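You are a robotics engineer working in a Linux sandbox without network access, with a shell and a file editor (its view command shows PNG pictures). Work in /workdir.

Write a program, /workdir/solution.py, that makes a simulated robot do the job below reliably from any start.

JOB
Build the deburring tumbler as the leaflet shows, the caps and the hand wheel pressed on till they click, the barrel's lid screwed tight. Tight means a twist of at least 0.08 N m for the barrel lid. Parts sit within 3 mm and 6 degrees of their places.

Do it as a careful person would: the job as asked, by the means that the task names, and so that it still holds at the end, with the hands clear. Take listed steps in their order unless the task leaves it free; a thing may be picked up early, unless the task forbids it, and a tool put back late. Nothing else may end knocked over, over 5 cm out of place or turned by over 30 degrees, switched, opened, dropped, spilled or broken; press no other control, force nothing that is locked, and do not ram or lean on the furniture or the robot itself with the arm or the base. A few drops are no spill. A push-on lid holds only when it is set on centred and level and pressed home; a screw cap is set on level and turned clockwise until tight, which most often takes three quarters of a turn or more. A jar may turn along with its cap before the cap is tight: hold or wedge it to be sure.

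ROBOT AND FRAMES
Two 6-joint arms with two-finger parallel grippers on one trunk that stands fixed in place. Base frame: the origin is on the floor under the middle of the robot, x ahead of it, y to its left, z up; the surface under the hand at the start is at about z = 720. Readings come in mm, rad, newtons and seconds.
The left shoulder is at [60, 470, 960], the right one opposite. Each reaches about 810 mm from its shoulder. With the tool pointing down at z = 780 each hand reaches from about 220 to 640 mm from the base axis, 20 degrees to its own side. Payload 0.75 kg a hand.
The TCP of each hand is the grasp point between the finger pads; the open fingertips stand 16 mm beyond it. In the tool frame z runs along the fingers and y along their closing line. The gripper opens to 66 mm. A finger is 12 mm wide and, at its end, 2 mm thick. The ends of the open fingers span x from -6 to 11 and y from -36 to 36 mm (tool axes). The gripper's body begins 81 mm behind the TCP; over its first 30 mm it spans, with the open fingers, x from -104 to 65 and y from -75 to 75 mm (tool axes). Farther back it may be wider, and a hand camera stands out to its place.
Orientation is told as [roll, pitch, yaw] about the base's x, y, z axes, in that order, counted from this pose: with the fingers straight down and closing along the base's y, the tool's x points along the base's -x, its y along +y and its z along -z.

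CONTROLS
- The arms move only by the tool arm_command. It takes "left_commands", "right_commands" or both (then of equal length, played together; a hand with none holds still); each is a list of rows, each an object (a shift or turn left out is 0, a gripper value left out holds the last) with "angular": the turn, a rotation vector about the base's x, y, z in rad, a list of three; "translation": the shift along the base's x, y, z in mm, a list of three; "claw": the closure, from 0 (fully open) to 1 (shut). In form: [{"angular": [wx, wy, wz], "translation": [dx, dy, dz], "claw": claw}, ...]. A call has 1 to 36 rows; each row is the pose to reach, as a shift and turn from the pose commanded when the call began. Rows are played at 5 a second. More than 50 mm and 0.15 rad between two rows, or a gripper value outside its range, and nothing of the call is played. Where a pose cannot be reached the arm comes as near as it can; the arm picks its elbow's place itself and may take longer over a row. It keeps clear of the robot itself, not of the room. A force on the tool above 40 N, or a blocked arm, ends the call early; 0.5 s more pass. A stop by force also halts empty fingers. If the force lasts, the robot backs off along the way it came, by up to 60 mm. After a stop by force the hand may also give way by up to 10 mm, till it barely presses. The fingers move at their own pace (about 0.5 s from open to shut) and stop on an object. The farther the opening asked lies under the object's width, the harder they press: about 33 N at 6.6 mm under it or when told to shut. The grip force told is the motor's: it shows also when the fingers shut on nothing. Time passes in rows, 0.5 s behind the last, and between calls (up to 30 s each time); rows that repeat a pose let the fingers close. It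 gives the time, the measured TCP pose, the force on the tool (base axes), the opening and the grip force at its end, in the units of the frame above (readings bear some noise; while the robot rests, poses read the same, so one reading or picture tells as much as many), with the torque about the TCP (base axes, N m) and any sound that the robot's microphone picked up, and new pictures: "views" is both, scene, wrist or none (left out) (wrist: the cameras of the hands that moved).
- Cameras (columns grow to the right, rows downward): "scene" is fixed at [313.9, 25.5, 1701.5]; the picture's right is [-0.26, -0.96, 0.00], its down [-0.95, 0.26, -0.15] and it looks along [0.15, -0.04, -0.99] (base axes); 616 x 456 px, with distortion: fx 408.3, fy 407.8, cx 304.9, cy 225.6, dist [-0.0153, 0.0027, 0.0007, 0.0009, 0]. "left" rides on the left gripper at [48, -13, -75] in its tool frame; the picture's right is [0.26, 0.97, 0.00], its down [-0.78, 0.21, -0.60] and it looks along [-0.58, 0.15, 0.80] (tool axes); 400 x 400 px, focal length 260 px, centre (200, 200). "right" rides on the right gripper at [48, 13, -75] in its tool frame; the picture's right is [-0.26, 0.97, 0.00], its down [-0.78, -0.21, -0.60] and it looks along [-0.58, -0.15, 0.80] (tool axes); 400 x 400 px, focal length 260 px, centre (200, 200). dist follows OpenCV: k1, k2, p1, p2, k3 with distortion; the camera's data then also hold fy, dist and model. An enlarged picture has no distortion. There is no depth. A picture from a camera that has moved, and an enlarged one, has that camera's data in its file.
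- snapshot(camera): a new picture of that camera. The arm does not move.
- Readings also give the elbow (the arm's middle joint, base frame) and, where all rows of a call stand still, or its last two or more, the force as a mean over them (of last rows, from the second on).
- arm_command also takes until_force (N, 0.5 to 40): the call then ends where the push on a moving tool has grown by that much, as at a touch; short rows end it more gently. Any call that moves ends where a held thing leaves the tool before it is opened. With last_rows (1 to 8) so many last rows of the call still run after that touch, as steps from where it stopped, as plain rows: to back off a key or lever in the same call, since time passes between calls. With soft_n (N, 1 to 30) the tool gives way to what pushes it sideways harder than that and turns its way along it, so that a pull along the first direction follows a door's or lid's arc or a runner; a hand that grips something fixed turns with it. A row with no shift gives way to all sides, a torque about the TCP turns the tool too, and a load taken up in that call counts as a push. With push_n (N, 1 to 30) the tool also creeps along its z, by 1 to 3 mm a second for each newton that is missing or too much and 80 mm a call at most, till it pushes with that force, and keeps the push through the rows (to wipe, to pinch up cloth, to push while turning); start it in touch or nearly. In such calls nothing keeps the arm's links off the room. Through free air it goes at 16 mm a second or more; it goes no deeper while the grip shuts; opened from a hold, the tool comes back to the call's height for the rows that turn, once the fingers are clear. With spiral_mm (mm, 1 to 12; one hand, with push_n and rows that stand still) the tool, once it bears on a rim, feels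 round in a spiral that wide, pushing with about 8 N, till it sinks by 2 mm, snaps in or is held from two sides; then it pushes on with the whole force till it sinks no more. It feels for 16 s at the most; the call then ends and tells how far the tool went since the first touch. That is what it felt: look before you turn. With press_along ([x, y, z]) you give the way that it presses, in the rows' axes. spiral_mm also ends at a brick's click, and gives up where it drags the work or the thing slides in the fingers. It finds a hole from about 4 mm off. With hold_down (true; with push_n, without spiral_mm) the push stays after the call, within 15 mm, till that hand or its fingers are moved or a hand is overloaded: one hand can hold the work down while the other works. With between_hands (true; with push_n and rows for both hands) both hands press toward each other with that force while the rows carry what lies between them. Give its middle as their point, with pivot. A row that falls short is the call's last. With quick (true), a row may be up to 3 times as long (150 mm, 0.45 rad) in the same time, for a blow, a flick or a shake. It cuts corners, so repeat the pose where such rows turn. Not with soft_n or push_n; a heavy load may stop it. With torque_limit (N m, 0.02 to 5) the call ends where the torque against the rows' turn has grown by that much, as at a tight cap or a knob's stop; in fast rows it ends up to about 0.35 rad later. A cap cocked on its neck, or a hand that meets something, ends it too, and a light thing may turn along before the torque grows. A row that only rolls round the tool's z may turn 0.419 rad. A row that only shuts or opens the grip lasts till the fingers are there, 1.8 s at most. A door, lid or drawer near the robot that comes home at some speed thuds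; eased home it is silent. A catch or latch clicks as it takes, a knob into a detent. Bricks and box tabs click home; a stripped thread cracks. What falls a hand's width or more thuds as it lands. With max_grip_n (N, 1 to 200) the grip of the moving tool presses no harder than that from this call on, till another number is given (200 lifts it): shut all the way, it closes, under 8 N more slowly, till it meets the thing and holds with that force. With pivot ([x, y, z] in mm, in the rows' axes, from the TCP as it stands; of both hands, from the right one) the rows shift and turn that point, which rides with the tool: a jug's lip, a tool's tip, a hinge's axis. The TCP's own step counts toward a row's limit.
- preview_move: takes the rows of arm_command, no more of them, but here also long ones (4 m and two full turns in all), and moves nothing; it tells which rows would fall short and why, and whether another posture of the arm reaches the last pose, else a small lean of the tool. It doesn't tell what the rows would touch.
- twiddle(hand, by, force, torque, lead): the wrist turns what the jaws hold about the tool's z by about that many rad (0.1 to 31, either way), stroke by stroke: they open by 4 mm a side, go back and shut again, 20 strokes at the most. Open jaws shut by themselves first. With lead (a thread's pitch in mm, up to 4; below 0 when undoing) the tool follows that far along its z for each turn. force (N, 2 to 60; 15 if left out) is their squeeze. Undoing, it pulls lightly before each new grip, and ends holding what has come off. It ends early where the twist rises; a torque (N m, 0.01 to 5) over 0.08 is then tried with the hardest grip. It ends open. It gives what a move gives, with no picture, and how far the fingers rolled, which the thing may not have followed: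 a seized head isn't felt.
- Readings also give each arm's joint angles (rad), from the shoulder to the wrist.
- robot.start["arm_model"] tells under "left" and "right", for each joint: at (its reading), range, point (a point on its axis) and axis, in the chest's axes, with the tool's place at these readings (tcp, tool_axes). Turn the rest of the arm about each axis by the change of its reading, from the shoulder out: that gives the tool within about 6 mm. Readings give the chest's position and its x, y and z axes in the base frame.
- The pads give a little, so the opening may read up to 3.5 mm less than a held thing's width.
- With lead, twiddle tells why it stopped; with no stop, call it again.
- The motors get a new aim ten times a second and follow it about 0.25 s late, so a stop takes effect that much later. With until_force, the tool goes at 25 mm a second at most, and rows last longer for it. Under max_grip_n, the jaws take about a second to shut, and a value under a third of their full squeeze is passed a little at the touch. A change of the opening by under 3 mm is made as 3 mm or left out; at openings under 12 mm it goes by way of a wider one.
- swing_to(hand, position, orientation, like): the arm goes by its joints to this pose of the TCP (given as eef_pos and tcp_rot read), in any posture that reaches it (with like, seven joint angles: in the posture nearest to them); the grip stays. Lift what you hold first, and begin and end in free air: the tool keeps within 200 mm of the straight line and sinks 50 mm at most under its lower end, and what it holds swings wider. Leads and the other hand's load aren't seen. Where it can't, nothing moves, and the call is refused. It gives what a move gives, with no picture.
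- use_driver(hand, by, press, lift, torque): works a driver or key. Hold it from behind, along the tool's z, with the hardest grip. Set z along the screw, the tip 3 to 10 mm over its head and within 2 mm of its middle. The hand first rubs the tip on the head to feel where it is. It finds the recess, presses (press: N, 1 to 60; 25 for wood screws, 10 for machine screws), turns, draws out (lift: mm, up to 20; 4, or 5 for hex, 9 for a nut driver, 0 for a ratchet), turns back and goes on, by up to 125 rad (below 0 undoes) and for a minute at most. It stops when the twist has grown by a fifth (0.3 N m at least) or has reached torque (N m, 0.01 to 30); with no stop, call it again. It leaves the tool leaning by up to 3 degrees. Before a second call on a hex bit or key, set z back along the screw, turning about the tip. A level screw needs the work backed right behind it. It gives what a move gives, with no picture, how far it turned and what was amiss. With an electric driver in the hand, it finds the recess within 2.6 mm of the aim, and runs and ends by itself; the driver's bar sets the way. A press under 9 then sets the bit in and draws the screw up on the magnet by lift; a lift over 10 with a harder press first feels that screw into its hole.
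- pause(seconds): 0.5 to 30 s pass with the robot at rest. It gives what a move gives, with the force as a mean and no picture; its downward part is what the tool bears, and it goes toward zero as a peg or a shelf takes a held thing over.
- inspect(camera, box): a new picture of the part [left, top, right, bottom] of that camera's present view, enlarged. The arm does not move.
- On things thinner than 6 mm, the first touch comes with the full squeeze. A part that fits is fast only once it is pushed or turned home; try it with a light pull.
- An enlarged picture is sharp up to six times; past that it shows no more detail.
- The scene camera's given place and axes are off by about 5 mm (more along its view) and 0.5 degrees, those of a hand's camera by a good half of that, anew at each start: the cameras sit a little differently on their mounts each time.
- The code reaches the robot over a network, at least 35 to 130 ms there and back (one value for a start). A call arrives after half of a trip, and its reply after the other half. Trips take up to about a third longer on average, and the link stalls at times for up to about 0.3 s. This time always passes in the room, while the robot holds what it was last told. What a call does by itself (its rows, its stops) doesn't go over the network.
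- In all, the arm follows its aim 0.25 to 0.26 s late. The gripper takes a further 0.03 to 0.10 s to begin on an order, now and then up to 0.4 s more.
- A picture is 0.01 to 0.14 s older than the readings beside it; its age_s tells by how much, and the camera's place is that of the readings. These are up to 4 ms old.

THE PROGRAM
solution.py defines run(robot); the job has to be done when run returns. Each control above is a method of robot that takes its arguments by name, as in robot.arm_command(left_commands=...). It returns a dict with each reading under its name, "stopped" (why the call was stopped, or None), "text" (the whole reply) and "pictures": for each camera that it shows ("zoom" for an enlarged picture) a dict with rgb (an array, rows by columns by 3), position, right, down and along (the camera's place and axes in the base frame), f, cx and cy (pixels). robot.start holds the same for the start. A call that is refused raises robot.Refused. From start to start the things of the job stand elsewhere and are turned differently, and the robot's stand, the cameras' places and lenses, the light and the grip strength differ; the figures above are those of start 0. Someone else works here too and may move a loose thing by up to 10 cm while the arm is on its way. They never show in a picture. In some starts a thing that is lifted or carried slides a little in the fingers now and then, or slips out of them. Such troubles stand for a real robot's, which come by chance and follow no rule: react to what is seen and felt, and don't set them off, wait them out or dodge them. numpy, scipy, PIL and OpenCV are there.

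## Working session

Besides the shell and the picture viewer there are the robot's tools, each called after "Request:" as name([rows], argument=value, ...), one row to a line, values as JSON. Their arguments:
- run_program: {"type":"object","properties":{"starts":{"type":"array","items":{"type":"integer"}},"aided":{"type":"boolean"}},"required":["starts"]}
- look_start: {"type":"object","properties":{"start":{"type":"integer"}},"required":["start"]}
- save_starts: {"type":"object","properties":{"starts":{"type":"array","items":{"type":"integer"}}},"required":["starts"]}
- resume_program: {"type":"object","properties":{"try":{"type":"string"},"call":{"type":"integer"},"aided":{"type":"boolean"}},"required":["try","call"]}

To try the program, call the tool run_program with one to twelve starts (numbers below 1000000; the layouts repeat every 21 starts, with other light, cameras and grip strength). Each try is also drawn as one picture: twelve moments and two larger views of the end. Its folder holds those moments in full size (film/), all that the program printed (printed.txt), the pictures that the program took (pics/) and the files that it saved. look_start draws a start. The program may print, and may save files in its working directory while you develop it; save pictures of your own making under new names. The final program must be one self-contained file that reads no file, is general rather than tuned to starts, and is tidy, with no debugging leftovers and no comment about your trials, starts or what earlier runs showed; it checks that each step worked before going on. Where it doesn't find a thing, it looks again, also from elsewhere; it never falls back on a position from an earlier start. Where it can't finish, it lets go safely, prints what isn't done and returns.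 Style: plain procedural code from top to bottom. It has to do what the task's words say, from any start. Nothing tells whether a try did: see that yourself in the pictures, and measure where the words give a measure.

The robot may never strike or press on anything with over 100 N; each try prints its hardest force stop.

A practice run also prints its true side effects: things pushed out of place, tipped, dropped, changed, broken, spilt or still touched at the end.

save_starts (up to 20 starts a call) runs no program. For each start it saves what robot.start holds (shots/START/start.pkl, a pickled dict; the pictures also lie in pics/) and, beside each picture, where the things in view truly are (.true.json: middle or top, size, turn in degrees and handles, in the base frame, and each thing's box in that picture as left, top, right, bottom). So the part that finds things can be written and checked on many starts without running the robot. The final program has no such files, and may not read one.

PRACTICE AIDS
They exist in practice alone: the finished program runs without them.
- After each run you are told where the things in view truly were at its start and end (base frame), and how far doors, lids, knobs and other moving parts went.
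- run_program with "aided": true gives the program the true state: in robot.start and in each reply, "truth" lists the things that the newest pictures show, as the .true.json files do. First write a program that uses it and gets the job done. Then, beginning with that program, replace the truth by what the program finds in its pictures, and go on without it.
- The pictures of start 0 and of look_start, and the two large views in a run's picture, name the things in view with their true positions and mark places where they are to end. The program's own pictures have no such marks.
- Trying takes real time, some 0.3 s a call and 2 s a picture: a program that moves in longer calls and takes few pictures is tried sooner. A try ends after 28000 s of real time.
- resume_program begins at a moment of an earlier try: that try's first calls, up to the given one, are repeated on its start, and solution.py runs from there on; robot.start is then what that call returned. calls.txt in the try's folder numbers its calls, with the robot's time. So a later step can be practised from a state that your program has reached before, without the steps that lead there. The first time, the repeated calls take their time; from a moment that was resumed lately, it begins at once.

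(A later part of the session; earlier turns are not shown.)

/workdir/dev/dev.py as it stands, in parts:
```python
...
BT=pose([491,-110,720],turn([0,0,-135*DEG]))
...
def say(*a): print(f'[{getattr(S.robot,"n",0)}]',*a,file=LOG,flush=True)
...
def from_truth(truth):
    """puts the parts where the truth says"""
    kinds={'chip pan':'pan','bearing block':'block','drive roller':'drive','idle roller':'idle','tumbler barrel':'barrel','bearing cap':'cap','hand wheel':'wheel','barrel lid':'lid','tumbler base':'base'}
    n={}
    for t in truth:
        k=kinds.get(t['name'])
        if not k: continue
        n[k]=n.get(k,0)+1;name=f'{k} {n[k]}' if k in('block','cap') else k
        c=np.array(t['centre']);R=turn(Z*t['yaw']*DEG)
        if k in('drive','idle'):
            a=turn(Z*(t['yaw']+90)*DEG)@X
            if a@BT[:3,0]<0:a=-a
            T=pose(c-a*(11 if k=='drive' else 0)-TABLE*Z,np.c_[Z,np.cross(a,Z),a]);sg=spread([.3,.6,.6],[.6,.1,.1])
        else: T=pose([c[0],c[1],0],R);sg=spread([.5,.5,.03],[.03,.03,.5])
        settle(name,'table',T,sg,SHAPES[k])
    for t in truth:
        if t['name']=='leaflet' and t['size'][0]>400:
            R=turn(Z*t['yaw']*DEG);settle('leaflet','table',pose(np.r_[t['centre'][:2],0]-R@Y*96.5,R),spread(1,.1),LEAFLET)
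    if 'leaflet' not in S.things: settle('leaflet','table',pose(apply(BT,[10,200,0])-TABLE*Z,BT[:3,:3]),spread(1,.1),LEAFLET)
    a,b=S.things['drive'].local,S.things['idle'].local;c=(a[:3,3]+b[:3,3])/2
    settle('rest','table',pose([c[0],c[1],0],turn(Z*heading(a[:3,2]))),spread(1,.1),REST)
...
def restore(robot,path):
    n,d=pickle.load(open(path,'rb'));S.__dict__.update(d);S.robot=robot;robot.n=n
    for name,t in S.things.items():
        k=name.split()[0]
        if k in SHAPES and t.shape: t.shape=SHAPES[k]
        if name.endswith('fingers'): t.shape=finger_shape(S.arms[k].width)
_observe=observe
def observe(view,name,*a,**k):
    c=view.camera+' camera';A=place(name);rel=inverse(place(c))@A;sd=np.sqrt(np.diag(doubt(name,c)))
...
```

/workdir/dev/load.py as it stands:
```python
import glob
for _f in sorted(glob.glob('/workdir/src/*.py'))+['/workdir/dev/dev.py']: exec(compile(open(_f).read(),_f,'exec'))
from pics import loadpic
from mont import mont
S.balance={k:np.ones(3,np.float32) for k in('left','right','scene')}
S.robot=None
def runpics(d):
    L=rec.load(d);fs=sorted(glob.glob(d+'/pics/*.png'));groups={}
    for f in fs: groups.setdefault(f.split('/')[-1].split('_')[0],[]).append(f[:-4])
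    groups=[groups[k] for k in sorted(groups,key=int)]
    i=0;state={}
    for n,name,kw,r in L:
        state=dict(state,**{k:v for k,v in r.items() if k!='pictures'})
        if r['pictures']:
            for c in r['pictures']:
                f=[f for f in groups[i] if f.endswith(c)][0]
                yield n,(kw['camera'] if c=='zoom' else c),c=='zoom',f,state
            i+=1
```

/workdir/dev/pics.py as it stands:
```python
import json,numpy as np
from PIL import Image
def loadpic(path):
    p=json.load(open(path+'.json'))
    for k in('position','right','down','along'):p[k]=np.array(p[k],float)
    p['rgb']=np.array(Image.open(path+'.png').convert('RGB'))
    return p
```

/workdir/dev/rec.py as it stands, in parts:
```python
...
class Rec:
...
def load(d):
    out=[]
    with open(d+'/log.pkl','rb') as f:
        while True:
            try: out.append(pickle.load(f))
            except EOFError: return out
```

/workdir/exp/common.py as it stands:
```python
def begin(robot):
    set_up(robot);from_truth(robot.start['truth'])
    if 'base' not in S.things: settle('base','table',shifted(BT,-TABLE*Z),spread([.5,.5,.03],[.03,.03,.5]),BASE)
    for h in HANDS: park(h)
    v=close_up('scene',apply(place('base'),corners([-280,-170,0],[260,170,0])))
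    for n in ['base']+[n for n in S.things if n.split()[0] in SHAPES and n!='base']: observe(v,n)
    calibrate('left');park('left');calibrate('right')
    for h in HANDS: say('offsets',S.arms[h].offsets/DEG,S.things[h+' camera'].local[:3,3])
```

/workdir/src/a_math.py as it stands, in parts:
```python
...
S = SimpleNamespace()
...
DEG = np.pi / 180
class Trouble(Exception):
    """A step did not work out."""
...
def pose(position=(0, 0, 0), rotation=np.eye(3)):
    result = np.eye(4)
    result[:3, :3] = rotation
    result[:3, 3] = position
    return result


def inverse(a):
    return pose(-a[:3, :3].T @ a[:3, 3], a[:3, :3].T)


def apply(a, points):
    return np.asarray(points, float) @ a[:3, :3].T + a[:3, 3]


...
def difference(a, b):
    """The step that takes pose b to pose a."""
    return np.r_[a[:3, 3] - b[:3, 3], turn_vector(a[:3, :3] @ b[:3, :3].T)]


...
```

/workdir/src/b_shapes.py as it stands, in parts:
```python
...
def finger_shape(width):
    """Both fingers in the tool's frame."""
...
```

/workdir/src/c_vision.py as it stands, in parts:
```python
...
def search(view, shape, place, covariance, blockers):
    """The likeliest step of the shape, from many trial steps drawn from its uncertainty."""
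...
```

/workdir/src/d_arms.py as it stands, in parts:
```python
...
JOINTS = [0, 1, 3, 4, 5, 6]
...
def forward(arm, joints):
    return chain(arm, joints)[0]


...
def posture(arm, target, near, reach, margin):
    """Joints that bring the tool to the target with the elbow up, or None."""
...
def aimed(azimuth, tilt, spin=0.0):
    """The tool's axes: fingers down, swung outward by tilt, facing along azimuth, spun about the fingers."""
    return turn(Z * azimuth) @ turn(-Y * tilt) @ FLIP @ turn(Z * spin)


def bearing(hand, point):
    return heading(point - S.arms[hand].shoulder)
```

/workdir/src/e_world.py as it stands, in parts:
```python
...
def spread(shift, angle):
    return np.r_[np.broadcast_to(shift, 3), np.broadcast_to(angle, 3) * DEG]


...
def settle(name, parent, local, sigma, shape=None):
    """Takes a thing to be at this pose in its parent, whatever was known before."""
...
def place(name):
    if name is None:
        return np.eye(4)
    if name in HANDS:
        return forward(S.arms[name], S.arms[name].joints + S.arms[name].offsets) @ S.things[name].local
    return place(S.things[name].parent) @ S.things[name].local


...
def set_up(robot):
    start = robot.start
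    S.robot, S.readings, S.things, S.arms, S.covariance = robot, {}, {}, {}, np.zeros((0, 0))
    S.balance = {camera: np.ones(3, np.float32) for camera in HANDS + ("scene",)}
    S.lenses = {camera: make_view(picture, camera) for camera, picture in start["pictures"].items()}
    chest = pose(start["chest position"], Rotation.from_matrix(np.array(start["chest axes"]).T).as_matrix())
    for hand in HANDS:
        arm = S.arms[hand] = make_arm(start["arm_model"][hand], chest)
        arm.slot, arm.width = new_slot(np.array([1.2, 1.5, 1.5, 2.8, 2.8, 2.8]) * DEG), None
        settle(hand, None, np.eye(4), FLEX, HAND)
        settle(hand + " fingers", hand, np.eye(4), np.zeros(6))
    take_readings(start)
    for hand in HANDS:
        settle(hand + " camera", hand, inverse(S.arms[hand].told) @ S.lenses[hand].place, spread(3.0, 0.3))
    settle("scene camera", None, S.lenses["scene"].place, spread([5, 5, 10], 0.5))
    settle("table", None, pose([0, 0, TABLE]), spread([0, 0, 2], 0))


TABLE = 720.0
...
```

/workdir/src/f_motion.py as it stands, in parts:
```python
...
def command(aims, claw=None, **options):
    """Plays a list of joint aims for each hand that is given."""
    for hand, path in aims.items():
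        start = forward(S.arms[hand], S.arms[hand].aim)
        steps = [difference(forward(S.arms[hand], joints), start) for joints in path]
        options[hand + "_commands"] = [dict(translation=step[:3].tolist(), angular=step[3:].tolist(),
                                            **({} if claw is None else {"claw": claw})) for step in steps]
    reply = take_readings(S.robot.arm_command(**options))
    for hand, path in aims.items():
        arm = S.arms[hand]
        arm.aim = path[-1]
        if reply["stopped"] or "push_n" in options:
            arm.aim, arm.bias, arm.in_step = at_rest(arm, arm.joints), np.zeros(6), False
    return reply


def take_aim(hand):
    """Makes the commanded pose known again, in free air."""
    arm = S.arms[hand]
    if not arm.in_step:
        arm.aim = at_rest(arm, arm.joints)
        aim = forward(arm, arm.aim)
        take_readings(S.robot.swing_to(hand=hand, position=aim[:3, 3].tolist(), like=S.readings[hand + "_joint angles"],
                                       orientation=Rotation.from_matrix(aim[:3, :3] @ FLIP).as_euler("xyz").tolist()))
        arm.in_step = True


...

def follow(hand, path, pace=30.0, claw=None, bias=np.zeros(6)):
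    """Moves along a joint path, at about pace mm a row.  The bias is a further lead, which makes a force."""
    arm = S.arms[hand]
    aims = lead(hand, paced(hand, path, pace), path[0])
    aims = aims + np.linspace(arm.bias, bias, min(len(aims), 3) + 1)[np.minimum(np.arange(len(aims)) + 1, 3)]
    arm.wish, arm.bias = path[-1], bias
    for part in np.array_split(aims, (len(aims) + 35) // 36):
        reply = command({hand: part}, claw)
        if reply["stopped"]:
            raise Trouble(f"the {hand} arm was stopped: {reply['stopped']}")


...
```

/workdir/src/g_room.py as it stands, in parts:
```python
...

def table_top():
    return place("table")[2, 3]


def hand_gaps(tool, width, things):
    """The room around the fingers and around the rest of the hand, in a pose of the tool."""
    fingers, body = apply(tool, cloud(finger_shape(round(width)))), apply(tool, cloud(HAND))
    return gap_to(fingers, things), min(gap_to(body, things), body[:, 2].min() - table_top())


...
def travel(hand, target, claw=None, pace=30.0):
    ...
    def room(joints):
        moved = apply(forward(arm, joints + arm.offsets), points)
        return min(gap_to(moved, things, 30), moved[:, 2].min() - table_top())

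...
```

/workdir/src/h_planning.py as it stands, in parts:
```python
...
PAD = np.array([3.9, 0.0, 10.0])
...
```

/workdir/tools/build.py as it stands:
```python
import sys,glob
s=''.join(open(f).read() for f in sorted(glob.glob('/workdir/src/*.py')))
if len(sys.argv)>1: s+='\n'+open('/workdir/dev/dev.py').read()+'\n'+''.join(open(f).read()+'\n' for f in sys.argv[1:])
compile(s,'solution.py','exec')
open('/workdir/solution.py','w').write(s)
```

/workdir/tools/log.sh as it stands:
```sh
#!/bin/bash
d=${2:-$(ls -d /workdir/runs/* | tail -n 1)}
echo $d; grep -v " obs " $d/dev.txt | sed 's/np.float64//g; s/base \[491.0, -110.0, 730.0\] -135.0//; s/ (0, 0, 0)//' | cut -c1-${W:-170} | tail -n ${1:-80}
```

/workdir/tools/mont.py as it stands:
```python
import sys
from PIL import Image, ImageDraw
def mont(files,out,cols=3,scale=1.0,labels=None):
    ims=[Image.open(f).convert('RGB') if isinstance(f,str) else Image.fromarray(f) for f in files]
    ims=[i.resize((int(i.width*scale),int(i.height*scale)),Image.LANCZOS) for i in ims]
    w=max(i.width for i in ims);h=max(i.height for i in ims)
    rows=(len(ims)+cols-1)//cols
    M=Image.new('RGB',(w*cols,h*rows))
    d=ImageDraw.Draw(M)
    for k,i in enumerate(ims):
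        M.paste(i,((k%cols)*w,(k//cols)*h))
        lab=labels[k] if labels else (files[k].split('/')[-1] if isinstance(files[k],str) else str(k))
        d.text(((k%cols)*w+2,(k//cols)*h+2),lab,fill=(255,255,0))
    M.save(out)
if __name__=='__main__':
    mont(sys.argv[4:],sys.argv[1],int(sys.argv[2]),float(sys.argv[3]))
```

```bash
cd /workdir; W=200 tools/log.sh 400 | grep -v "guide\|poise\|hover\|held"
```

```text
/workdir/runs/024_start5
[22] offsets [-0.89 -1.15  1.77  3.67 -1.8   0.17] [ 49.25 -13.09 -73.99]
[22] offsets [ 2.26  1.01 -1.18 -6.47  0.47  0.44] [ 46.72  11.51 -70.61]
[31] ==== pan right  F[10.5, 12.2, -5.4] w55.8 g33.1 t46.1 10
[41] result True TRUE chip pan [ 0.7 -0.7 20. ] yaw -135.0 tilt 0 
[45] [-0.01 -0.47  9.23  0.12  0.08  0.23] TRUE chip pan [ 0.7 -0.7 20. ] yaw -135.0 tilt 0 
[73] ==== block 3 right  F[2.5, 3.5, -5.5] w23.0 g33.1 t106.0 20
[83] result True TRUE bearing block [ 71.4 -21.9  33. ] yaw -135.0 tilt 2 
[87] [ 72.2  -20.94  10.3   -0.01   0.12   0.05] TRUE bearing block [ 72.1 -21.2  33. ] yaw -135.0 tilt 0 
[116] ==== block 4 right  F[1.8, 1.9, -5.8] w23.0 g32.9 t165.9 20
[126] result True TRUE bearing block [72.1 21.2 33. ] yaw -135.0 tilt 0 
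[130] [72.1  20.93 10.15  0.03  0.03 -0.03] TRUE bearing block [71.4 20.5 33. ] yaw -135.0 tilt 0 
[158] ==== block 2 right  F[1.0, 1.0, -5.2] w23.0 g32.6 t225.6 25
[168] result True TRUE bearing block [-72.8 -21.9  33. ] yaw -135.0 tilt 2 
[172] [-72.04 -20.97  10.07   0.18  -0.07   0.07] TRUE bearing block [-72.1 -21.2  33. ] yaw -135.0 tilt 0 
[200] ==== block 1 right  F[4.4, 7.5, -6.5] w23.0 g33.5 t286.0 25
[213] result True TRUE bearing block [-72.1  21.2  33. ] yaw -135.0 tilt 1 
[217] [-71.92  21.03   9.97  -0.03   0.06   0.01] TRUE bearing block [-72.1  21.2  33. ] yaw -135.0 tilt 0 
[217] checkpoint blocks
[226] ==== drive right  F[13.6, 6.0, -7.6] w17.1 g33.2 t316.3 25
[235] result True TRUE drive roller [  9.9 -21.2  48. ] yaw 135.0 tilt 90 
[239] [  -0.22  -21.14   47.45 -126.82   -0.12 -127.62] TRUE drive roller [ 11.3 -21.2  47. ] yaw 135.0 tilt 90 
[248] ==== idle right  F[16.1, 7.3, -6.4] w17.0 g32.6 t344.6 25
[256] result True TRUE idle roller [ 0.  21.2 47. ] yaw 135.0 tilt 90 
[260] [  -0.01   21.34   47.15 -126.83   -0.06 -127.66] TRUE idle roller [ 0.  21.2 47. ] yaw 135.0 tilt 90 
[260] checkpoint rollers
[269] ==== cap 1 right  F[4.8, 6.6, -5.3] w29.1 g32.9 t378.1 25
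[287]    !! None ['heard: snap']
[288] result True TRUE bearing cap [-72.8  20.5  53. ] yaw 45.0 tilt 1 
[292] [-72.26  20.98  47.38   0.03  -0.18   0.07] TRUE bearing cap [-72.8  20.5  53. ] yaw 45.0 tilt 0 
[301] ==== cap 2 right  F[4.4, 6.5, -6.2] w29.1 g33.4 t425.4 20
[318]    !! None ['heard: snap']
[319] result True TRUE bearing cap [-72.8 -20.5  53. ] yaw -135.0 tilt 1 
[323] [-72.31 -20.65  47.13  -0.07  -0.21   0.01] TRUE bearing cap [-72.8 -20.5  53. ] yaw -135.0 tilt 0 
[332] ==== cap 3 right  F[3.7, 3.9, -6.4] w29.1 g32.8 t467.0 10
[353]    !! None ['heard: snap']
[354] result True TRUE bearing cap [71.4 20.5 53. ] yaw -135.0 tilt 1 
[358] [71.94 20.94 47.25  0.03 -0.17 -0.06] TRUE bearing cap [71.4 20.5 53. ] yaw -135.0 tilt 0 
[367] ==== cap 4 right  F[4.7, 5.7, -6.3] w29.1 g33.4 t510.8 10
[381]    !! None ['heard: snap']
[382] result True TRUE bearing cap [ 71.4 -20.5  53. ] yaw -135.0 tilt 1 
[386] [ 71.68 -20.79  47.29  -0.01  -0.19   0.05] TRUE bearing cap [ 71.4 -20.5  53. ] yaw -135.0 tilt 0 
[386] checkpoint caps
[395] ==== wheel right  F[11.9, 4.6, -6.1] w38.7 g32.8 t548.6 -20
[414] 2 4.0 [ 1.  -0.1 -1.8] [ 0.26 -0.44 -0.3 ] [ 4.1  -0.15  0.7 ] [ 0.1  10.68  2.71]
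[415] 4 5.0 [ 0.65 -0.62 -1.46] [ 0.05 -0.91 -0.48] [ 6.15 -0.94  3.8 ] [-1.88 10.11  4.61]
[416] 6 6.0 [ 0.45 -0.71 -1.16] [-0.15 -0.97 -0.37] [ 6.79 -0.3  -0.9 ] [-7.58 -4.01  5.59]
[417] 8 7.0 [ 0.33 -1.14 -1.16] [-0.25 -1.09 -0.48] [11.73 -2.29 -0.8 ] [-8.69  2.63  9.  ]
[418] 10 8.0 [ 0.2  -0.6  -1.26] [-0.22 -0.09 -0.6 ] [15.91 -1.39  0.21] [-11.42 -11.36   9.49]
[419] 12 10.05 [-0.08 -0.01 -0.36] [-0.56 -0.01 -0.39] [14.42  0.1   2.31] [-9.55  1.64 13.7 ]
[420] 14 12.45 [-0.24  0.07 -0.09] [-0.7  -0.01 -0.3 ] [19.23 -1.89  1.11] [-12.53  -3.16  18.09]
[421]    !! None ['heard: snap']
[421] 16 14.85 [-1.18 -0.45  0.47] [-0.79 -0.14 -0.13] [18.73 -0.97  2.31] [-12.32  -3.94  19.99]
[427] result True TRUE hand wheel [ 99.  -21.2  47. ] yaw 135.0 tilt 90 
[431] [ 91.02 -21.08  47.21   0.03  90.03  -0.02] TRUE hand wheel [ 99.  -21.2  47. ] yaw 135.0 tilt 90 
[431] checkpoint wheel
[451]    !! None ["right hand out of reach, approached as far as the arm can: row 24 (row 24: the arm would meet the robot's body; short by 13.0 mm and 0.035 rad)"]
[464] ==== barrel right  F[2.3, 2.2, -10.2] w54.7 g32.6 t660.2 78
[474] swivel [-1.2   0.83 16.64] [-10.4, -8.0, 3.6]
[475] swivel [-3.8   1.01 10.19] [-8.5, -5.7, 4.0]
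[476] swivel [-1.51  0.31  1.72] [-8.3, -6.5, 3.0]
[477] result True TRUE tumbler barrel [-7.1  0.  79. ] yaw -24.0 tilt 88 
[481] [ 40.35  -0.06  78.82  -0.01 -89.15   0.05] TRUE tumbler barrel [-8.5  0.  79. ] yaw -32.0 tilt 88 
[483] [{'name': 'chip pan', 'centre': [490.0, -110.0, 740.0], 'size': [103.0, 57.0, 20.0], 'yaw': -135.0, 'tilt': 0, 'foot_top_z': [730.0, 750.0]}, {'name': 'bearing block', 'centre': [557.0, -73.0, 7
[483] checkpoint barrel
```

```bash
cd /workdir; grep "^\[483\] \[" runs/024_start5/dev.txt | tr '}' '\n' | grep -i "barrel\|roller"; ls runs/024_start5/ | tail -n 20; W=200 tools/log.sh 14; cd runs/024_start5; python3 ../../tools/mont.py ../../v/m.jpg 2 0.9 o0464.jpg o0467.jpg o0477.jpg o0481.jpg
```

```text
, {'name': 'drive roller', 'centre': [469.0, -102.0, 767.0], 'size': [25.0, 25.0, 184.0], 'yaw': 135.0, 'tilt': 90, 'foot_top_z': [751.0, 784.0]
, {'name': 'idle roller', 'centre': [506.0, -125.0, 767.0], 'size': [25.0, 25.0, 162.0], 'yaw': 135.0, 'tilt': 90, 'foot_top_z': [753.0, 781.0]
, {'name': 'tumbler barrel', 'centre': [497.0, -104.0, 799.0], 'size': [56.0, 56.0, 98.0], 'yaw': -32.0, 'tilt': 88, 'foot_top_z': [766.0, 832.0]
, {'name': 'barrel lid', 'centre': [349.0, -287.0, 727.0], 'size': [33.0, 33.0, 14.0], 'yaw': 76.0, 'tilt': 0, 'foot_top_z': [720.0, 734.0]
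o0392.jpg
o0395.jpg
o0398.jpg
o0406.jpg
o0408.jpg
o0427.jpg
o0431.jpg
o0434.jpg
o0438.jpg
o0441.jpg
o0449.jpg
o0452.jpg
o0461.jpg
o0464.jpg
o0467.jpg
o0477.jpg
o0481.jpg
pics
printed.txt
solution.py
/workdir/runs/024_start5
[431] [ 91.02 -21.08  47.21   0.03  90.03  -0.02] TRUE hand wheel [ 99.  -21.2  47. ] yaw 135.0 tilt 90 
[431] checkpoint wheel
[451]    !! None ["right hand out of reach, approached as far as the arm can: row 24 (row 24: the arm would meet the robot's body; short by 13.0 mm and 0.035 rad)"]
[464] ==== barrel right  F[2.3, 2.2, -10.2] w54.7 g32.6 t660.2 78
[467] held True
[472] hover [-2.46 -0.94 11.04]
[473] guide [0, 0, 0] -> [-5.31 -1.45  7.15] [-2.83  0.01  2.4 ]
[474] swivel [-1.2   0.83 16.64] [-10.4, -8.0, 3.6]
[475] swivel [-3.8   1.01 10.19] [-8.5, -5.7, 4.0]
[476] swivel [-1.51  0.31  1.72] [-8.3, -6.5, 3.0]
[477] result True TRUE tumbler barrel [-7.1  0.  79. ] yaw -24.0 tilt 88 
[481] [ 40.35  -0.06  78.82  -0.01 -89.15   0.05] TRUE tumbler barrel [-8.5  0.  79. ] yaw -32.0 tilt 88 
[483] [{'name': 'chip pan', 'centre': [490.0, -110.0, 740.0], 'size': [103.0, 57.0, 20.0], 'yaw': -135.0, 'tilt': 0, 'foot_top_z': [730.0, 750.0]}, {'name': 'bearing block', 'centre': [557.0, -73.0, 7
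[483] checkpoint barrel
```

View /workdir/v/m.jpg

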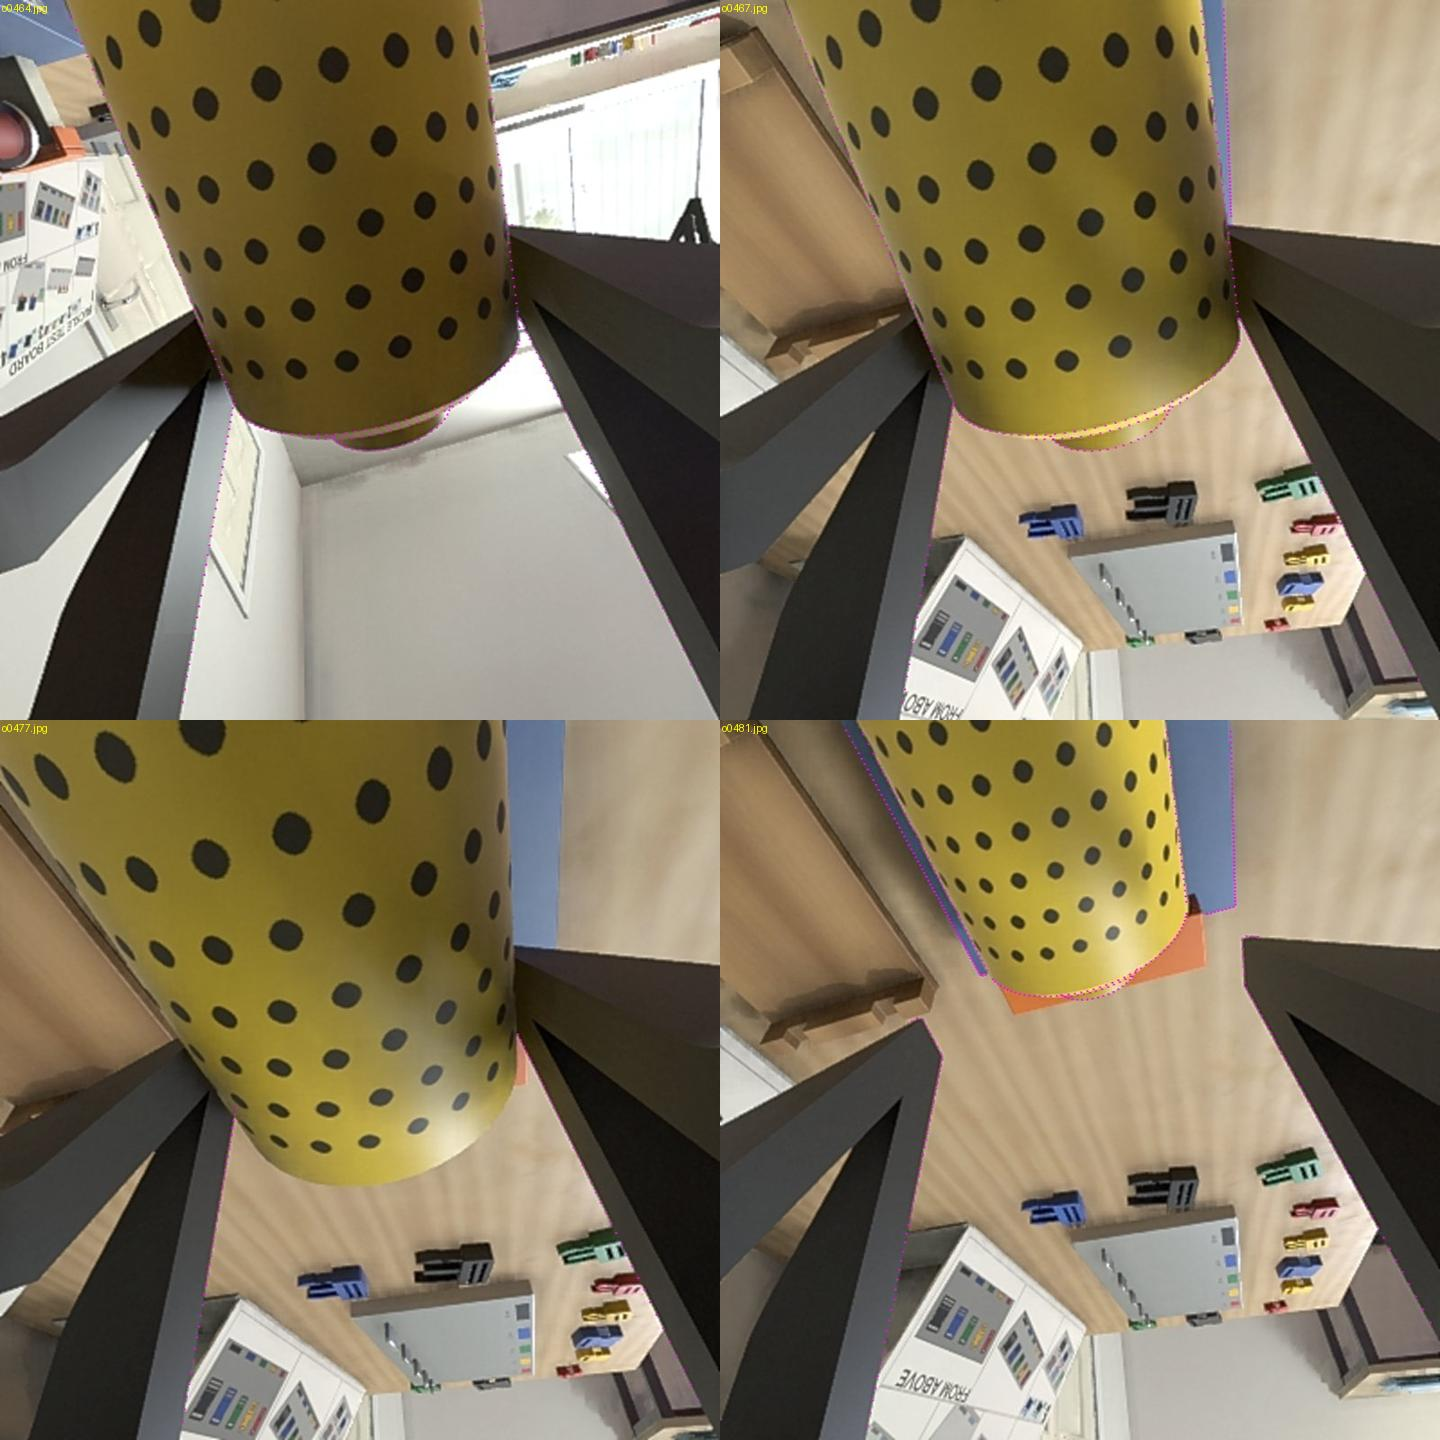

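```bash
cd /workdir; grep -A40 "^\[449\]" runs/024_start5/dev.txt | cut -c1-190 | head -30; cat > tools/t4.py <<'EOF'
exec(open('/workdir/dev/load.py').read())
L=rec.load('runs/024_start5')
restore(SimpleNamespace(),'/workdir/runs/024_start5/cp_barrel.pkl')
B=place('base');arm=S.arms['right']
for n,name,kw,r in L[465:480]:
    if 'right_joint angles' in r:
        q=np.array(r['right_joint angles'])[JOINTS];T=inverse(B)@forward(arm,q+arm.offsets)
        c=kw.get('right_commands')
        print(n,name,q,apply(T,PAD),'tilt %.1f'%(np.arcsin(-T[0,2])/DEG),B[:3,:3].T@r['right_contact_force'],c and (len(c),B[:3,:3].T@c[-1]['translation']))
EOF
python3 tools/t4.py
```

```text
[449]   obs left 259 barrel 0.85 [-0.4   0.67  1.33 -0.11  0.08 -0.01] sd [1.91 1.87 0.85 0.27 0.28 2.52]
[451]    !! None ["right hand out of reach, approached as far as the arm can: row 24 (row 24: the arm would meet the robot's body; short by 13.0 mm and 0.035 rad)"]
[452]   obs right 259 barrel 0.89 [-1.01 -1.58  0.94  0.2   0.16  0.04] sd [2.38 2.37 0.84 0.26 0.27 3.91]
[461]   obs right 259 barrel 0.94 [-0.7  -0.68  0.24  0.08  0.11  0.05] sd [0.7  0.7  0.54 0.24 0.24 3.91]
[464]   obs right 259 barrel 0.93 [-0.13  0.21 -0.09  0.34  0.07  0.03] sd [1.32 1.82 1.61 1.4  1.01 0.45]
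[464] ==== barrel right  F[2.3, 2.2, -10.2] w54.7 g32.6 t660.2 78
[467]   obs right 259 base 0.88 [-0.09  0.15  0.02  0.04  0.01  0.07] sd [0.93 0.93 0.73 0.26 0.26 0.26]
[467]   obs right 259 barrel 0.87 [-0.27 -0.07  0.14  0.08 -0.01 -0.11] sd [0.62 0.59 2.39 1.14 1.16 0.34]
[467] held True
[472] hover [-2.46 -0.94 11.04]
[473] guide [0, 0, 0] (0, 0, 0) -> [-5.31 -1.45  7.15] [-2.83  0.01  2.4 ]
[474] swivel [-1.2   0.83 16.64] [-10.4, -8.0, 3.6]
[475] swivel [-3.8   1.01 10.19] [-8.5, -5.7, 4.0]
[476] swivel [-1.51  0.31  1.72] [-8.3, -6.5, 3.0]
[477] result True TRUE tumbler barrel [-7.1  0.  79. ] yaw -24.0 tilt 88 base [491.0, -110.0, 730.0] -135.0
[481]   obs right 259 base 0.96 [-0.2  -0.58  0.46 -0.12  0.05  0.09] sd [0.85 0.86 0.73 0.25 0.25 0.24]
[481]   obs right 259 barrel 0.92 [-2.39 -2.69 -0.18 -0.25  0.24  0.59] sd [1.56 1.55 1.2  1.81 1.81 1.81]
[481] [ 40.35  -0.06  78.82  -0.01 -89.15   0.05] TRUE tumbler barrel [-8.5  0.  79. ] yaw -32.0 tilt 88 base [491.0, -110.0, 730.0] -135.0
[483] [{'name': 'chip pan', 'centre': [490.0, -110.0, 740.0], 'size': [103.0, 57.0, 20.0], 'yaw': -135.0, 'tilt': 0, 'foot_top_z': [730.0, 750.0]}, {'name': 'bearing block', 'centre': [557.0
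[483] checkpoint barrel
465 arm_command [ 0.66  0.79  0.97  0.12  1.2  -0.08] [-25.27  -1.43 142.83] tilt 10.7 [-0.29 -0.57  2.8 ] (22, array([-119.56,  100.28,   30.08]))
466 arm_command [ 0.66  0.81  1.    0.12  1.15 -0.09] [-22.73  -2.16 118.06] tilt 9.9 [-2.27 -0.28  2.7 ] (5, array([  1.96,   0.2 , -23.11]))
468 arm_command [ 0.66  0.82  1.    0.12  1.15 -0.09] [-22.24  -2.2  115.72] tilt 9.7 [-1.2   0.07  3.1 ] (1, array([ 1.1 ,  0.64, -3.26]))
469 arm_command [ 0.66  0.83  1.    0.12  1.16 -0.09] [-19.96   0.14 110.9 ] tilt 8.9 [11.1  -1.52  0.71] (1, array([ 0.32,  1.44, -1.24]))
470 arm_command [ 0.66  0.83  1.    0.12  1.15 -0.09] [-21.12   0.26 110.79] tilt 9.2 [-5.23  1.29  1.2 ] (1, array([-1.26, -4.02,  0.6 ]))
471 arm_command [ 0.66  0.83  1.01  0.12  1.15 -0.09] [-20.61   0.19 109.6 ] tilt 9.2 [-5.37  1.71  0.9 ] (1, array([ 0.78,  0.01, -0.7 ]))
472 arm_command [ 0.66  0.83  1.01  0.12  1.15 -0.09] [-20.3   -1.01 109.54] tilt 9.1 [10.95 -1.8  -0.3 ] (1, array([-1.15,  1.91,  0.7 ]))
473 arm_command [ 0.66  0.83  1.02  0.12  1.12 -0.09] [-22.95  -1.5  107.44] tilt 10.0 [-2.83  0.01  2.4 ] (11, array([-0.18,  0.09, -6.31]))
474 arm_command [ 0.66  0.86  1.01  0.12  1.07 -0.09] [-30.6    0.86  91.46] tilt 11.3 [13.   -1.74  3.61] (14, array([ -9.14,  -0.61, -15.74]))
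475 arm_command [ 0.66  0.88  1.    0.12  1.06 -0.09] [-32.76   1.08  84.63] tilt 11.4 [10.03 -2.02  4.  ] (8, array([-2.87, -0.44, -8.18]))
476 arm_command [ 0.66  0.89  1.    0.12  1.07 -0.09] [-30.38   0.27  76.29] tilt 10.5 [10.46 -1.31  3.  ] (3, array([ 4.36, -0.52, -9.27]))
478 arm_command [ 0.66  0.89  1.    0.12  1.07 -0.08] [-30.68   0.28  76.61] tilt 10.6 [ 0.99 -0.57 -3.8 ] (2, array([-7.89,  2.25, 23.47]))
479 arm_command [ 0.66  0.89  0.99  0.12  1.05 -0.08] [-34.52   0.27  78.96] tilt 11.6 [-17.95   3.31  -3.21] (1, array([0., 0., 0.]))
```

```bash
cd /workdir; python3 - <<'EOF'
p='src/f_motion.py';s=open(p).read()
s=s.replace('''        if reply["stopped"] or "push_n" in options:
            arm.aim''','''        if reply["stopped"] or hand + " hand out of reach" in reply["text"]:
            arm.aim''')
s=s.replace('''def follow(hand, path, pace=30.0, claw=None, bias=np.zeros(6)):''','''def follow(hand, path, pace=30.0, claw=None, bias=np.zeros(6)):''')
s=s.replace('''        if reply["stopped"]:
            raise Trouble(f"the {hand} arm was stopped: {reply['stopped']}")''','''        if not arm.in_step:
            raise Trouble(f"the {hand} arm did not get there: {reply['stopped'] or 'out of reach'}")''')
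open(p,'w').write(s)
p='src/g_room.py';s=open(p).read()
s=s.replace('''def table_top():
    return place("table")[2, 3]
''','''def over_table(points):
    """How far the points keep above the table, or beyond its near edge."""
    local = apply(inverse(place("edge")), points)
    return np.maximum(local[:, 2], -local[:, 1] - 8).min()
''')
s=s.replace('body[:, 2].min() - table_top()','over_table(body)').replace('moved[:, 2].min() - table_top()','over_table(moved)')
open(p,'w').write(s)
p='src/e_world.py';s=open(p).read()
s=s.replace('''spread([0, 0, 2], 0))
''','''spread([0, 0, 2], 0))
    settle("edge", "table", pose([0, -2000, 0]), np.zeros(6))
''')
open(p,'w').write(s)
p='dev/dev.py';s=open(p).read()
s=s.replace('''    a,b=S.things['drive'].local''','''    settle('edge','table',pose(apply(BT,[0,-190,0])-TABLE*Z,BT[:3,:3]),np.zeros(6))
    a,b=S.things['drive'].local''')
s=s.replace('''        if name.endswith('fingers'): t.shape=finger_shape(S.arms[k].width)
''','''        if name.endswith('fingers'): t.shape=finger_shape(S.arms[k].width)
    if 'edge' not in S.things: settle('edge','table',pose(apply(BT,[0,-190,0])-TABLE*Z,BT[:3,:3]),np.zeros(6))
''')
open(p,'w').write(s)
EOF
cat > exp/e10.py <<'EOF'
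def run(robot):
    robot=rec.Rec(robot);set_up(robot)
    out=[]
    for hand,sg in (('right',-1),('left',1)):
        arm=S.arms[hand];start=forward(arm,arm.joints)
        for tilt in (0,30,55,80):
          for z in (760,860):
            for y in (100,250,330)[:3 if hand=='right' else 2]:
                rows=[];W=[]
                for x in range(330,60,-15):
                    w=np.array([x,sg*y,0.]);R=aimed(bearing(hand,w),tilt*DEG)
                    w[2]=z-(R@(-arm.wrist))[2];T=pose(w-R@arm.wrist,R);d=difference(T,start)
                    rows.append(dict(translation=d[:3].tolist(),angular=d[3:].tolist()));W.append(w)
                try: t=robot.preview_move(**{hand+'_commands':rows})['text']
                except robot.Refused as e: t=str(e)
                say(hand,tilt,z,y,'wz',round(W[0][2]),t[:420].replace('\n',' | '))
EOF
python3 tools/build.py exp/common.py exp/e10.py
```

```text
(no output)
```

Request:
run_program(starts=[5], aided=true)

```text
start 5: the program ran to its end; ended at 3 s after 40 calls; force stops 0; side effects: none; picture: runs/025_start5/film.png
truly, at the start (base frame, mm): chip pan middle [426.0, 12.0, 730.0], turned -134.0 degrees; bearing block middle [562.0, 150.0, 743.0], turned -115.0 degrees; bearing block middle [519.0, 102.0, 743.0], turned -143.0 degrees; bearing block middle [601.0, 116.0, 743.0], turned -137.0 degrees; bearing block middle [541.0, 60.0, 743.0], turned -129.0 degrees; drive roller middle [587.0, -166.0, 740.0], turned 137.0 degrees; idle roller middle [631.0, -192.0, 740.0], turned 137.0 degrees; tumbler barrel middle [658.0, 15.0, 769.0], turned 77.0 degrees; bearing cap middle [244.0, -158.0, 726.0], turned -144.0 degrees; bearing cap middle [282.0, -89.0, 726.0], turned -124.0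 degrees; bearing cap middle [326.0, -209.0, 726.0], turned -115.0 degrees; bearing cap middle [346.0, -128.0, 726.0], turned -148.0 degrees; hand wheel middle [499.0, -274.0, 729.0], turned 75.0 degrees; barrel lid middle [349.0, -287.0, 727.0], turned 76.0 degrees; tumbler base middle [491.0, -110.0, 730.0], turned -135.0 degrees; roller rest middle [612.0, -174.0, 731.0], turned -133.0 degrees
truly, at the end (base frame, mm): chip pan middle [426.0, 12.0, 730.0], turned -134.0 degrees; bearing block middle [562.0, 150.0, 743.0], turned -115.0 degrees; bearing block middle [519.0, 102.0, 743.0], turned -143.0 degrees; bearing block middle [601.0, 116.0, 743.0], turned -137.0 degrees; bearing block middle [541.0, 60.0, 743.0], turned -129.0 degrees; drive roller middle [587.0, -166.0, 740.0], turned 137.0 degrees; idle roller middle [631.0, -192.0, 740.0], turned 137.0 degrees; tumbler barrel middle [658.0, 15.0, 769.0], turned 77.0 degrees; bearing cap middle [244.0, -158.0, 726.0], turned -144.0 degrees; bearing cap middle [282.0, -89.0, 726.0], turned -124.0 degrees; bearing cap middle [326.0, -209.0, 726.0], turned -115.0 degrees; bearing cap middle [346.0, -128.0, 726.0], turned -148.0 degrees; hand wheel middle [499.0, -274.0, 729.0], turned 75.0 degrees; barrel lid middle [349.0, -287.0, 727.0], turned 76.0 degrees; tumbler base middle [491.0, -110.0, 730.0], turned -135.0 degrees; roller rest middle [612.0, -174.0, 731.0], turned -133.0 degrees
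```

```bash
cd /workdir; W=500 tools/log.sh 3; W=170 tools/log.sh 40
```

```text
/workdir/runs/025_start5
[38] left 80 760 250 wz 795 left hand would fall short: row 1, 2, 3, 4, 5, 6, 7, 8, 9, 10, 11, 12, 13, 14, 15, 16, 17, 18 (row 1: joint 6 at its end (1 is at the shoulder); short by 64.0 mm and 0.332 rad; no clear posture reaches the last pose from here)
[39] left 80 860 100 wz 895 left hand would fall short: row 1, 2, 3, 4, 5, 6, 7, 8, 9, 10, 11, 12, 13, 14, 15, 16, 17, 18 (row 1: joint 6 at its end (1 is at the shoulder); short by 20.0 mm and 0.157 rad; no clear posture reaches the last pose from here; it does with the tool turned by [0.192, 0.035, -0.175] rad about the base axes)
[40] left 80 860 250 wz 895 left hand would fall short: row 1, 2, 3, 4, 5, 6, 7, 8, 9, 10, 11, 12, 13, 14, 15, 16, 17, 18 (row 1: joint 6 at its end (1 is at the shoulder); short by 31.0 mm and 0.227 rad; no clear posture reaches the last pose from here; it does with the tool turned by [0.175, 0.035, -0.175] rad about the base axes)
/workdir/runs/025_start5
[1] right 0 760 100 wz 960 right hand would fall short: row 8, 9, 10, 11, 12, 13, 14, 15, 16, 17, 18 (row 8: the arm would meet the robot's body; short by 17.0 mm and 0.0
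[2] right 0 760 250 wz 960 right hand would fall short: row 8, 9, 10, 11, 12, 13, 14, 15, 16, 17, 18 (row 8: the arm would meet the robot's body; short by 16.0 mm and 0.0
[3] right 0 760 330 wz 960 right hand would fall short: row 8, 9, 10, 11, 12, 13, 14, 15, 16, 17, 18 (row 8: the arm would meet the robot's body; short by 11.0 mm and 0.0
[4] right 0 860 100 wz 1060 every row is in reach
[5] right 0 860 250 wz 1060 every row is in reach
[6] right 0 860 330 wz 1060 every row is in reach
[7] right 30 760 100 wz 933 right hand would fall short: row 9, 10, 11, 12, 13, 14, 15, 16, 17, 18 (row 9: the arm would meet the robot's body; short by 21.0 mm and 0.035
[8] right 30 760 250 wz 933 right hand would fall short: row 1, 2, 3, 4, 5, 9, 10, 11, 12, 13, 14, 15, 16, 17, 18 (row 1: the arm can't take that pose from this posture; 
[9] right 30 760 330 wz 933 right hand would fall short: row 10, 11, 12, 13, 14, 15, 16, 17, 18 (row 10: the arm would meet the robot's body; short by 6.0 mm and 0.017 ra
[10] right 30 860 100 wz 1033 every row is in reach
[11] right 30 860 250 wz 1033 every row is in reach
[12] right 30 860 330 wz 1033 every row is in reach
[13] right 55 760 100 wz 875 right hand would fall short: row 1, 2, 3, 4, 5, 6, 7, 8, 9, 10, 11, 12, 13, 14, 15, 16, 17, 18 (row 1: the arm can't take that pose from this
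[14] right 55 760 250 wz 875 right hand would fall short: row 1, 2, 3, 4, 5, 6, 7, 8, 9, 10, 11, 12, 13, 14, 15, 16, 17, 18 (row 1: the arm can't take that pose from this
[15] right 55 760 330 wz 875 right hand would fall short: row 1, 2, 3, 4, 5, 6, 7, 8, 9, 10, 11, 12, 13, 14, 15, 16, 17, 18 (row 1: the arm can't take that pose from this
[16] right 55 860 100 wz 975 every row is in reach
[17] right 55 860 250 wz 975 right hand would fall short: row 1, 2, 3, 4, 5, 6, 7, 8, 9, 10, 11, 12, 13, 14, 15, 16, 17, 18 (row 1: the arm can't take that pose from this
[18] right 55 860 330 wz 975 right hand would fall short: row 1, 2, 3, 4, 5, 6, 7, 8, 9, 10, 11, 12, 13, 14, 15, 16, 17, 18 (row 1: the arm can't take that pose from this
[19] right 80 760 100 wz 795 right hand would fall short: row 1, 2, 3, 4, 5, 6, 7, 8, 9, 10, 11, 12, 13, 14, 15, 16, 17, 18 (row 1: joint 6 at its end (1 is at the should
[20] right 80 760 250 wz 795 right hand would fall short: row 1, 2, 3, 4, 5, 6, 7, 8, 9, 10, 11, 12, 13, 14, 15, 16, 17, 18 (row 1: joint 6 at its end (1 is at the should
[21] right 80 760 330 wz 795 right hand would fall short: row 1, 2, 3, 4, 5, 6, 7, 8, 9, 10, 11, 12, 13, 14, 15, 16, 17, 18 (row 1: joint 6 at its end (1 is at the should
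[22] right 80 860 100 wz 895 right hand would fall short: row 1, 2, 3, 4, 5, 6, 7, 8, 9, 10, 11, 12, 13, 14, 15, 16, 17, 18 (row 1: joint 6 at its end (1 is at the should
[23] right 80 860 250 wz 895 right hand would fall short: row 1, 2, 3, 4, 5, 6, 7, 8, 9, 10, 11, 12, 13, 14, 15, 16, 17, 18 (row 1: joint 6 at its end (1 is at the should
[24] right 80 860 330 wz 895 right hand would fall short: row 1, 2, 3, 4, 5, 6, 7, 8, 9, 10, 11, 12, 13, 14, 15, 16, 17, 18 (row 1: joint 6 at its end (1 is at the should
[25] left 0 760 100 wz 960 left hand would fall short: row 8, 9, 10, 11, 12, 13, 14, 15, 16, 17, 18 (row 8: the arm would meet the robot's body; short by 17.0 mm and 0.03
[26] left 0 760 250 wz 960 left hand would fall short: row 8, 9, 10, 11, 12, 13, 14, 15, 16, 17, 18 (row 8: the arm would meet the robot's body; short by 16.0 mm and 0.05
[27] left 0 860 100 wz 1060 every row is in reach
[28] left 0 860 250 wz 1060 every row is in reach
[29] left 30 760 100 wz 933 left hand would fall short: row 9, 10, 11, 12, 13, 14, 15, 16, 17, 18 (row 9: the arm would meet the robot's body; short by 20.0 mm and 0.035 
[30] left 30 760 250 wz 933 left hand would fall short: row 1, 2, 3, 4, 5, 9, 10, 11, 12, 13, 14, 15, 16, 17, 18 (row 1: the arm can't take that pose from this posture; s
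[31] left 30 860 100 wz 1033 every row is in reach
[32] left 30 860 250 wz 1033 every row is in reach
[33] left 55 760 100 wz 875 left hand would fall short: row 1, 2, 3, 4, 5, 6, 7, 8, 9, 10, 11, 12, 13, 14, 15, 16, 17, 18 (row 1: the arm can't take that pose from this p
[34] left 55 760 250 wz 875 left hand would fall short: row 1, 2, 3, 4, 5, 6, 7, 8, 9, 10, 11, 12, 13, 14, 15, 16, 17, 18 (row 1: the arm can't take that pose from this p
[35] left 55 860 100 wz 975 every row is in reach
[36] left 55 860 250 wz 975 left hand would fall short: row 1, 2, 3, 4, 5, 6, 7, 8, 9, 10, 11, 12, 13, 14, 15, 16, 17, 18 (row 1: the arm can't take that pose from this p
[37] left 80 760 100 wz 795 left hand would fall short: row 1, 2, 3, 4, 5, 6, 7, 8, 9, 10, 11, 12, 13, 14, 15, 16, 17, 18 (row 1: joint 6 at its end (1 is at the shoulder
[38] left 80 760 250 wz 795 left hand would fall short: row 1, 2, 3, 4, 5, 6, 7, 8, 9, 10, 11, 12, 13, 14, 15, 16, 17, 18 (row 1: joint 6 at its end (1 is at the shoulder
[39] left 80 860 100 wz 895 left hand would fall short: row 1, 2, 3, 4, 5, 6, 7, 8, 9, 10, 11, 12, 13, 14, 15, 16, 17, 18 (row 1: joint 6 at its end (1 is at the shoulder
[40] left 80 860 250 wz 895 left hand would fall short: row 1, 2, 3, 4, 5, 6, 7, 8, 9, 10, 11, 12, 13, 14, 15, 16, 17, 18 (row 1: joint 6 at its end (1 is at the shoulder
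```

```bash
cd /workdir; cat > exp/e10.py <<'EOF'
import re
def run(robot):
    robot=rec.Rec(robot);set_up(robot);out=[]
    hand='right';arm=S.arms[hand];start=forward(arm,arm.joints)
    for tilt,az in ((0,0),(0,60),(25,20),(25,60),(50,50),(78,50)):
      for y in (100,230):
        s=''
        for z in (725,745,765,785,805,825,845):
            R=aimed(az*DEG,tilt*DEG);x0=300+150*np.sin(tilt*DEG)
            q=posture(arm,pose([x0,-y+(100 if tilt>40 else 0),z],R),np.zeros(6),600,0)
            if q is None: s+=' none';continue
            P=[forward(arm,j) for j in np.linspace(arm.joints,q,9)[1:]]+[pose([x0-k*7,-y+(100 if tilt>40 else 0),z],R) for k in range(1,27)]
            rows=[dict(translation=d[:3].tolist(),angular=d[3:].tolist()) for d in [difference(T,start) for T in P]]
            t=robot.preview_move(right_commands=rows)['text']
            m=re.search(r'\(row (\d+): ([^;]*); short by ([\d.]+)',t)
            if not m: s+=' ok';continue
            k=int(m[1])-1;s+=f" {P[k][0,3]:.0f}{'' if 'body' in m[2] else '*'}({m[3]})"
            if 'body' in m[2]: out.append((P[k],P[k-1]))
        say(tilt,az,y,s)
    pickle.dump(out,open('bound.pkl','wb'))
EOF
python3 tools/build.py exp/common.py exp/e10.py; python3 - <<'EOF'
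import pickle
TR=pickle.load(open('/workdir/truth0.pkl','rb'))
L=sorted((t['centre'][0],t['centre'][1],t['name'],t['yaw'],i) for i in TR for t in TR[i] if t['name'].startswith(('bearing','chip','hand','barrel','tumbler')))
for l in L[:14]: print(l)
EOF
```

```text
(228.0, -154.0, 'bearing cap', -116.0, 17)
(232.0, -142.0, 'bearing cap', -141.0, 10)
(236.0, -149.0, 'bearing cap', -137.0, 14)
(238.0, -227.0, 'bearing cap', -125.0, 13)
(239.0, -137.0, 'bearing cap', -129.0, 1)
(241.0, -203.0, 'bearing cap', -177.0, 3)
(242.0, -186.0, 'bearing cap', -140.0, 8)
(243.0, -228.0, 'bearing cap', -135.0, 9)
(244.0, -158.0, 'bearing cap', -144.0, 5)
(249.0, -185.0, 'bearing cap', -130.0, 2)
(251.0, -231.0, 'bearing cap', -123.0, 6)
(256.0, -142.0, 'bearing cap', -159.0, 18)
(259.0, -235.0, 'bearing cap', -139.0, 16)
(261.0, -119.0, 'bearing cap', -92.0, 9)
```

Request:
run_program(starts=[5], aided=true)

```text
start 5: the program ran to its end; ended at 6 s after 84 calls; force stops 0; side effects: none; picture: runs/026_start5/film.png
truly, at the start (base frame, mm): chip pan middle [426.0, 12.0, 730.0], turned -134.0 degrees; bearing block middle [562.0, 150.0, 743.0], turned -115.0 degrees; bearing block middle [519.0, 102.0, 743.0], turned -143.0 degrees; bearing block middle [601.0, 116.0, 743.0], turned -137.0 degrees; bearing block middle [541.0, 60.0, 743.0], turned -129.0 degrees; drive roller middle [587.0, -166.0, 740.0], turned 137.0 degrees; idle roller middle [631.0, -192.0, 740.0], turned 137.0 degrees; tumbler barrel middle [658.0, 15.0, 769.0], turned 77.0 degrees; bearing cap middle [244.0, -158.0, 726.0], turned -144.0 degrees; bearing cap middle [282.0, -89.0, 726.0], turned -124.0 degrees; bearing cap middle [326.0, -209.0, 726.0], turned -115.0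 degrees; bearing cap middle [346.0, -128.0, 726.0], turned -148.0 degrees; hand wheel middle [499.0, -274.0, 729.0], turned 75.0 degrees; barrel lid middle [349.0, -287.0, 727.0], turned 76.0 degrees; tumbler base middle [491.0, -110.0, 730.0], turned -135.0 degrees; roller rest middle [612.0, -174.0, 731.0], turned -133.0 degrees
truly, at the end (base frame, mm): chip pan middle [426.0, 12.0, 730.0], turned -134.0 degrees; bearing block middle [562.0, 150.0, 743.0], turned -115.0 degrees; bearing block middle [519.0, 102.0, 743.0], turned -143.0 degrees; bearing block middle [601.0, 116.0, 743.0], turned -137.0 degrees; bearing block middle [541.0, 60.0, 743.0], turned -129.0 degrees; drive roller middle [587.0, -166.0, 740.0], turned 137.0 degrees; idle roller middle [631.0, -192.0, 740.0], turned 137.0 degrees; tumbler barrel middle [658.0, 15.0, 769.0], turned 77.0 degrees; bearing cap middle [244.0, -158.0, 726.0], turned -144.0 degrees; bearing cap middle [282.0, -89.0, 726.0], turned -124.0 degrees; bearing cap middle [326.0, -209.0, 726.0], turned -115.0 degrees; bearing cap middle [346.0, -128.0, 726.0], turned -148.0 degrees; hand wheel middle [499.0, -274.0, 729.0], turned 75.0 degrees; barrel lid middle [349.0, -287.0, 727.0], turned 76.0 degrees; tumbler base middle [491.0, -110.0, 730.0], turned -135.0 degrees; roller rest middle [612.0, -174.0, 731.0], turned -133.0 degrees
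```

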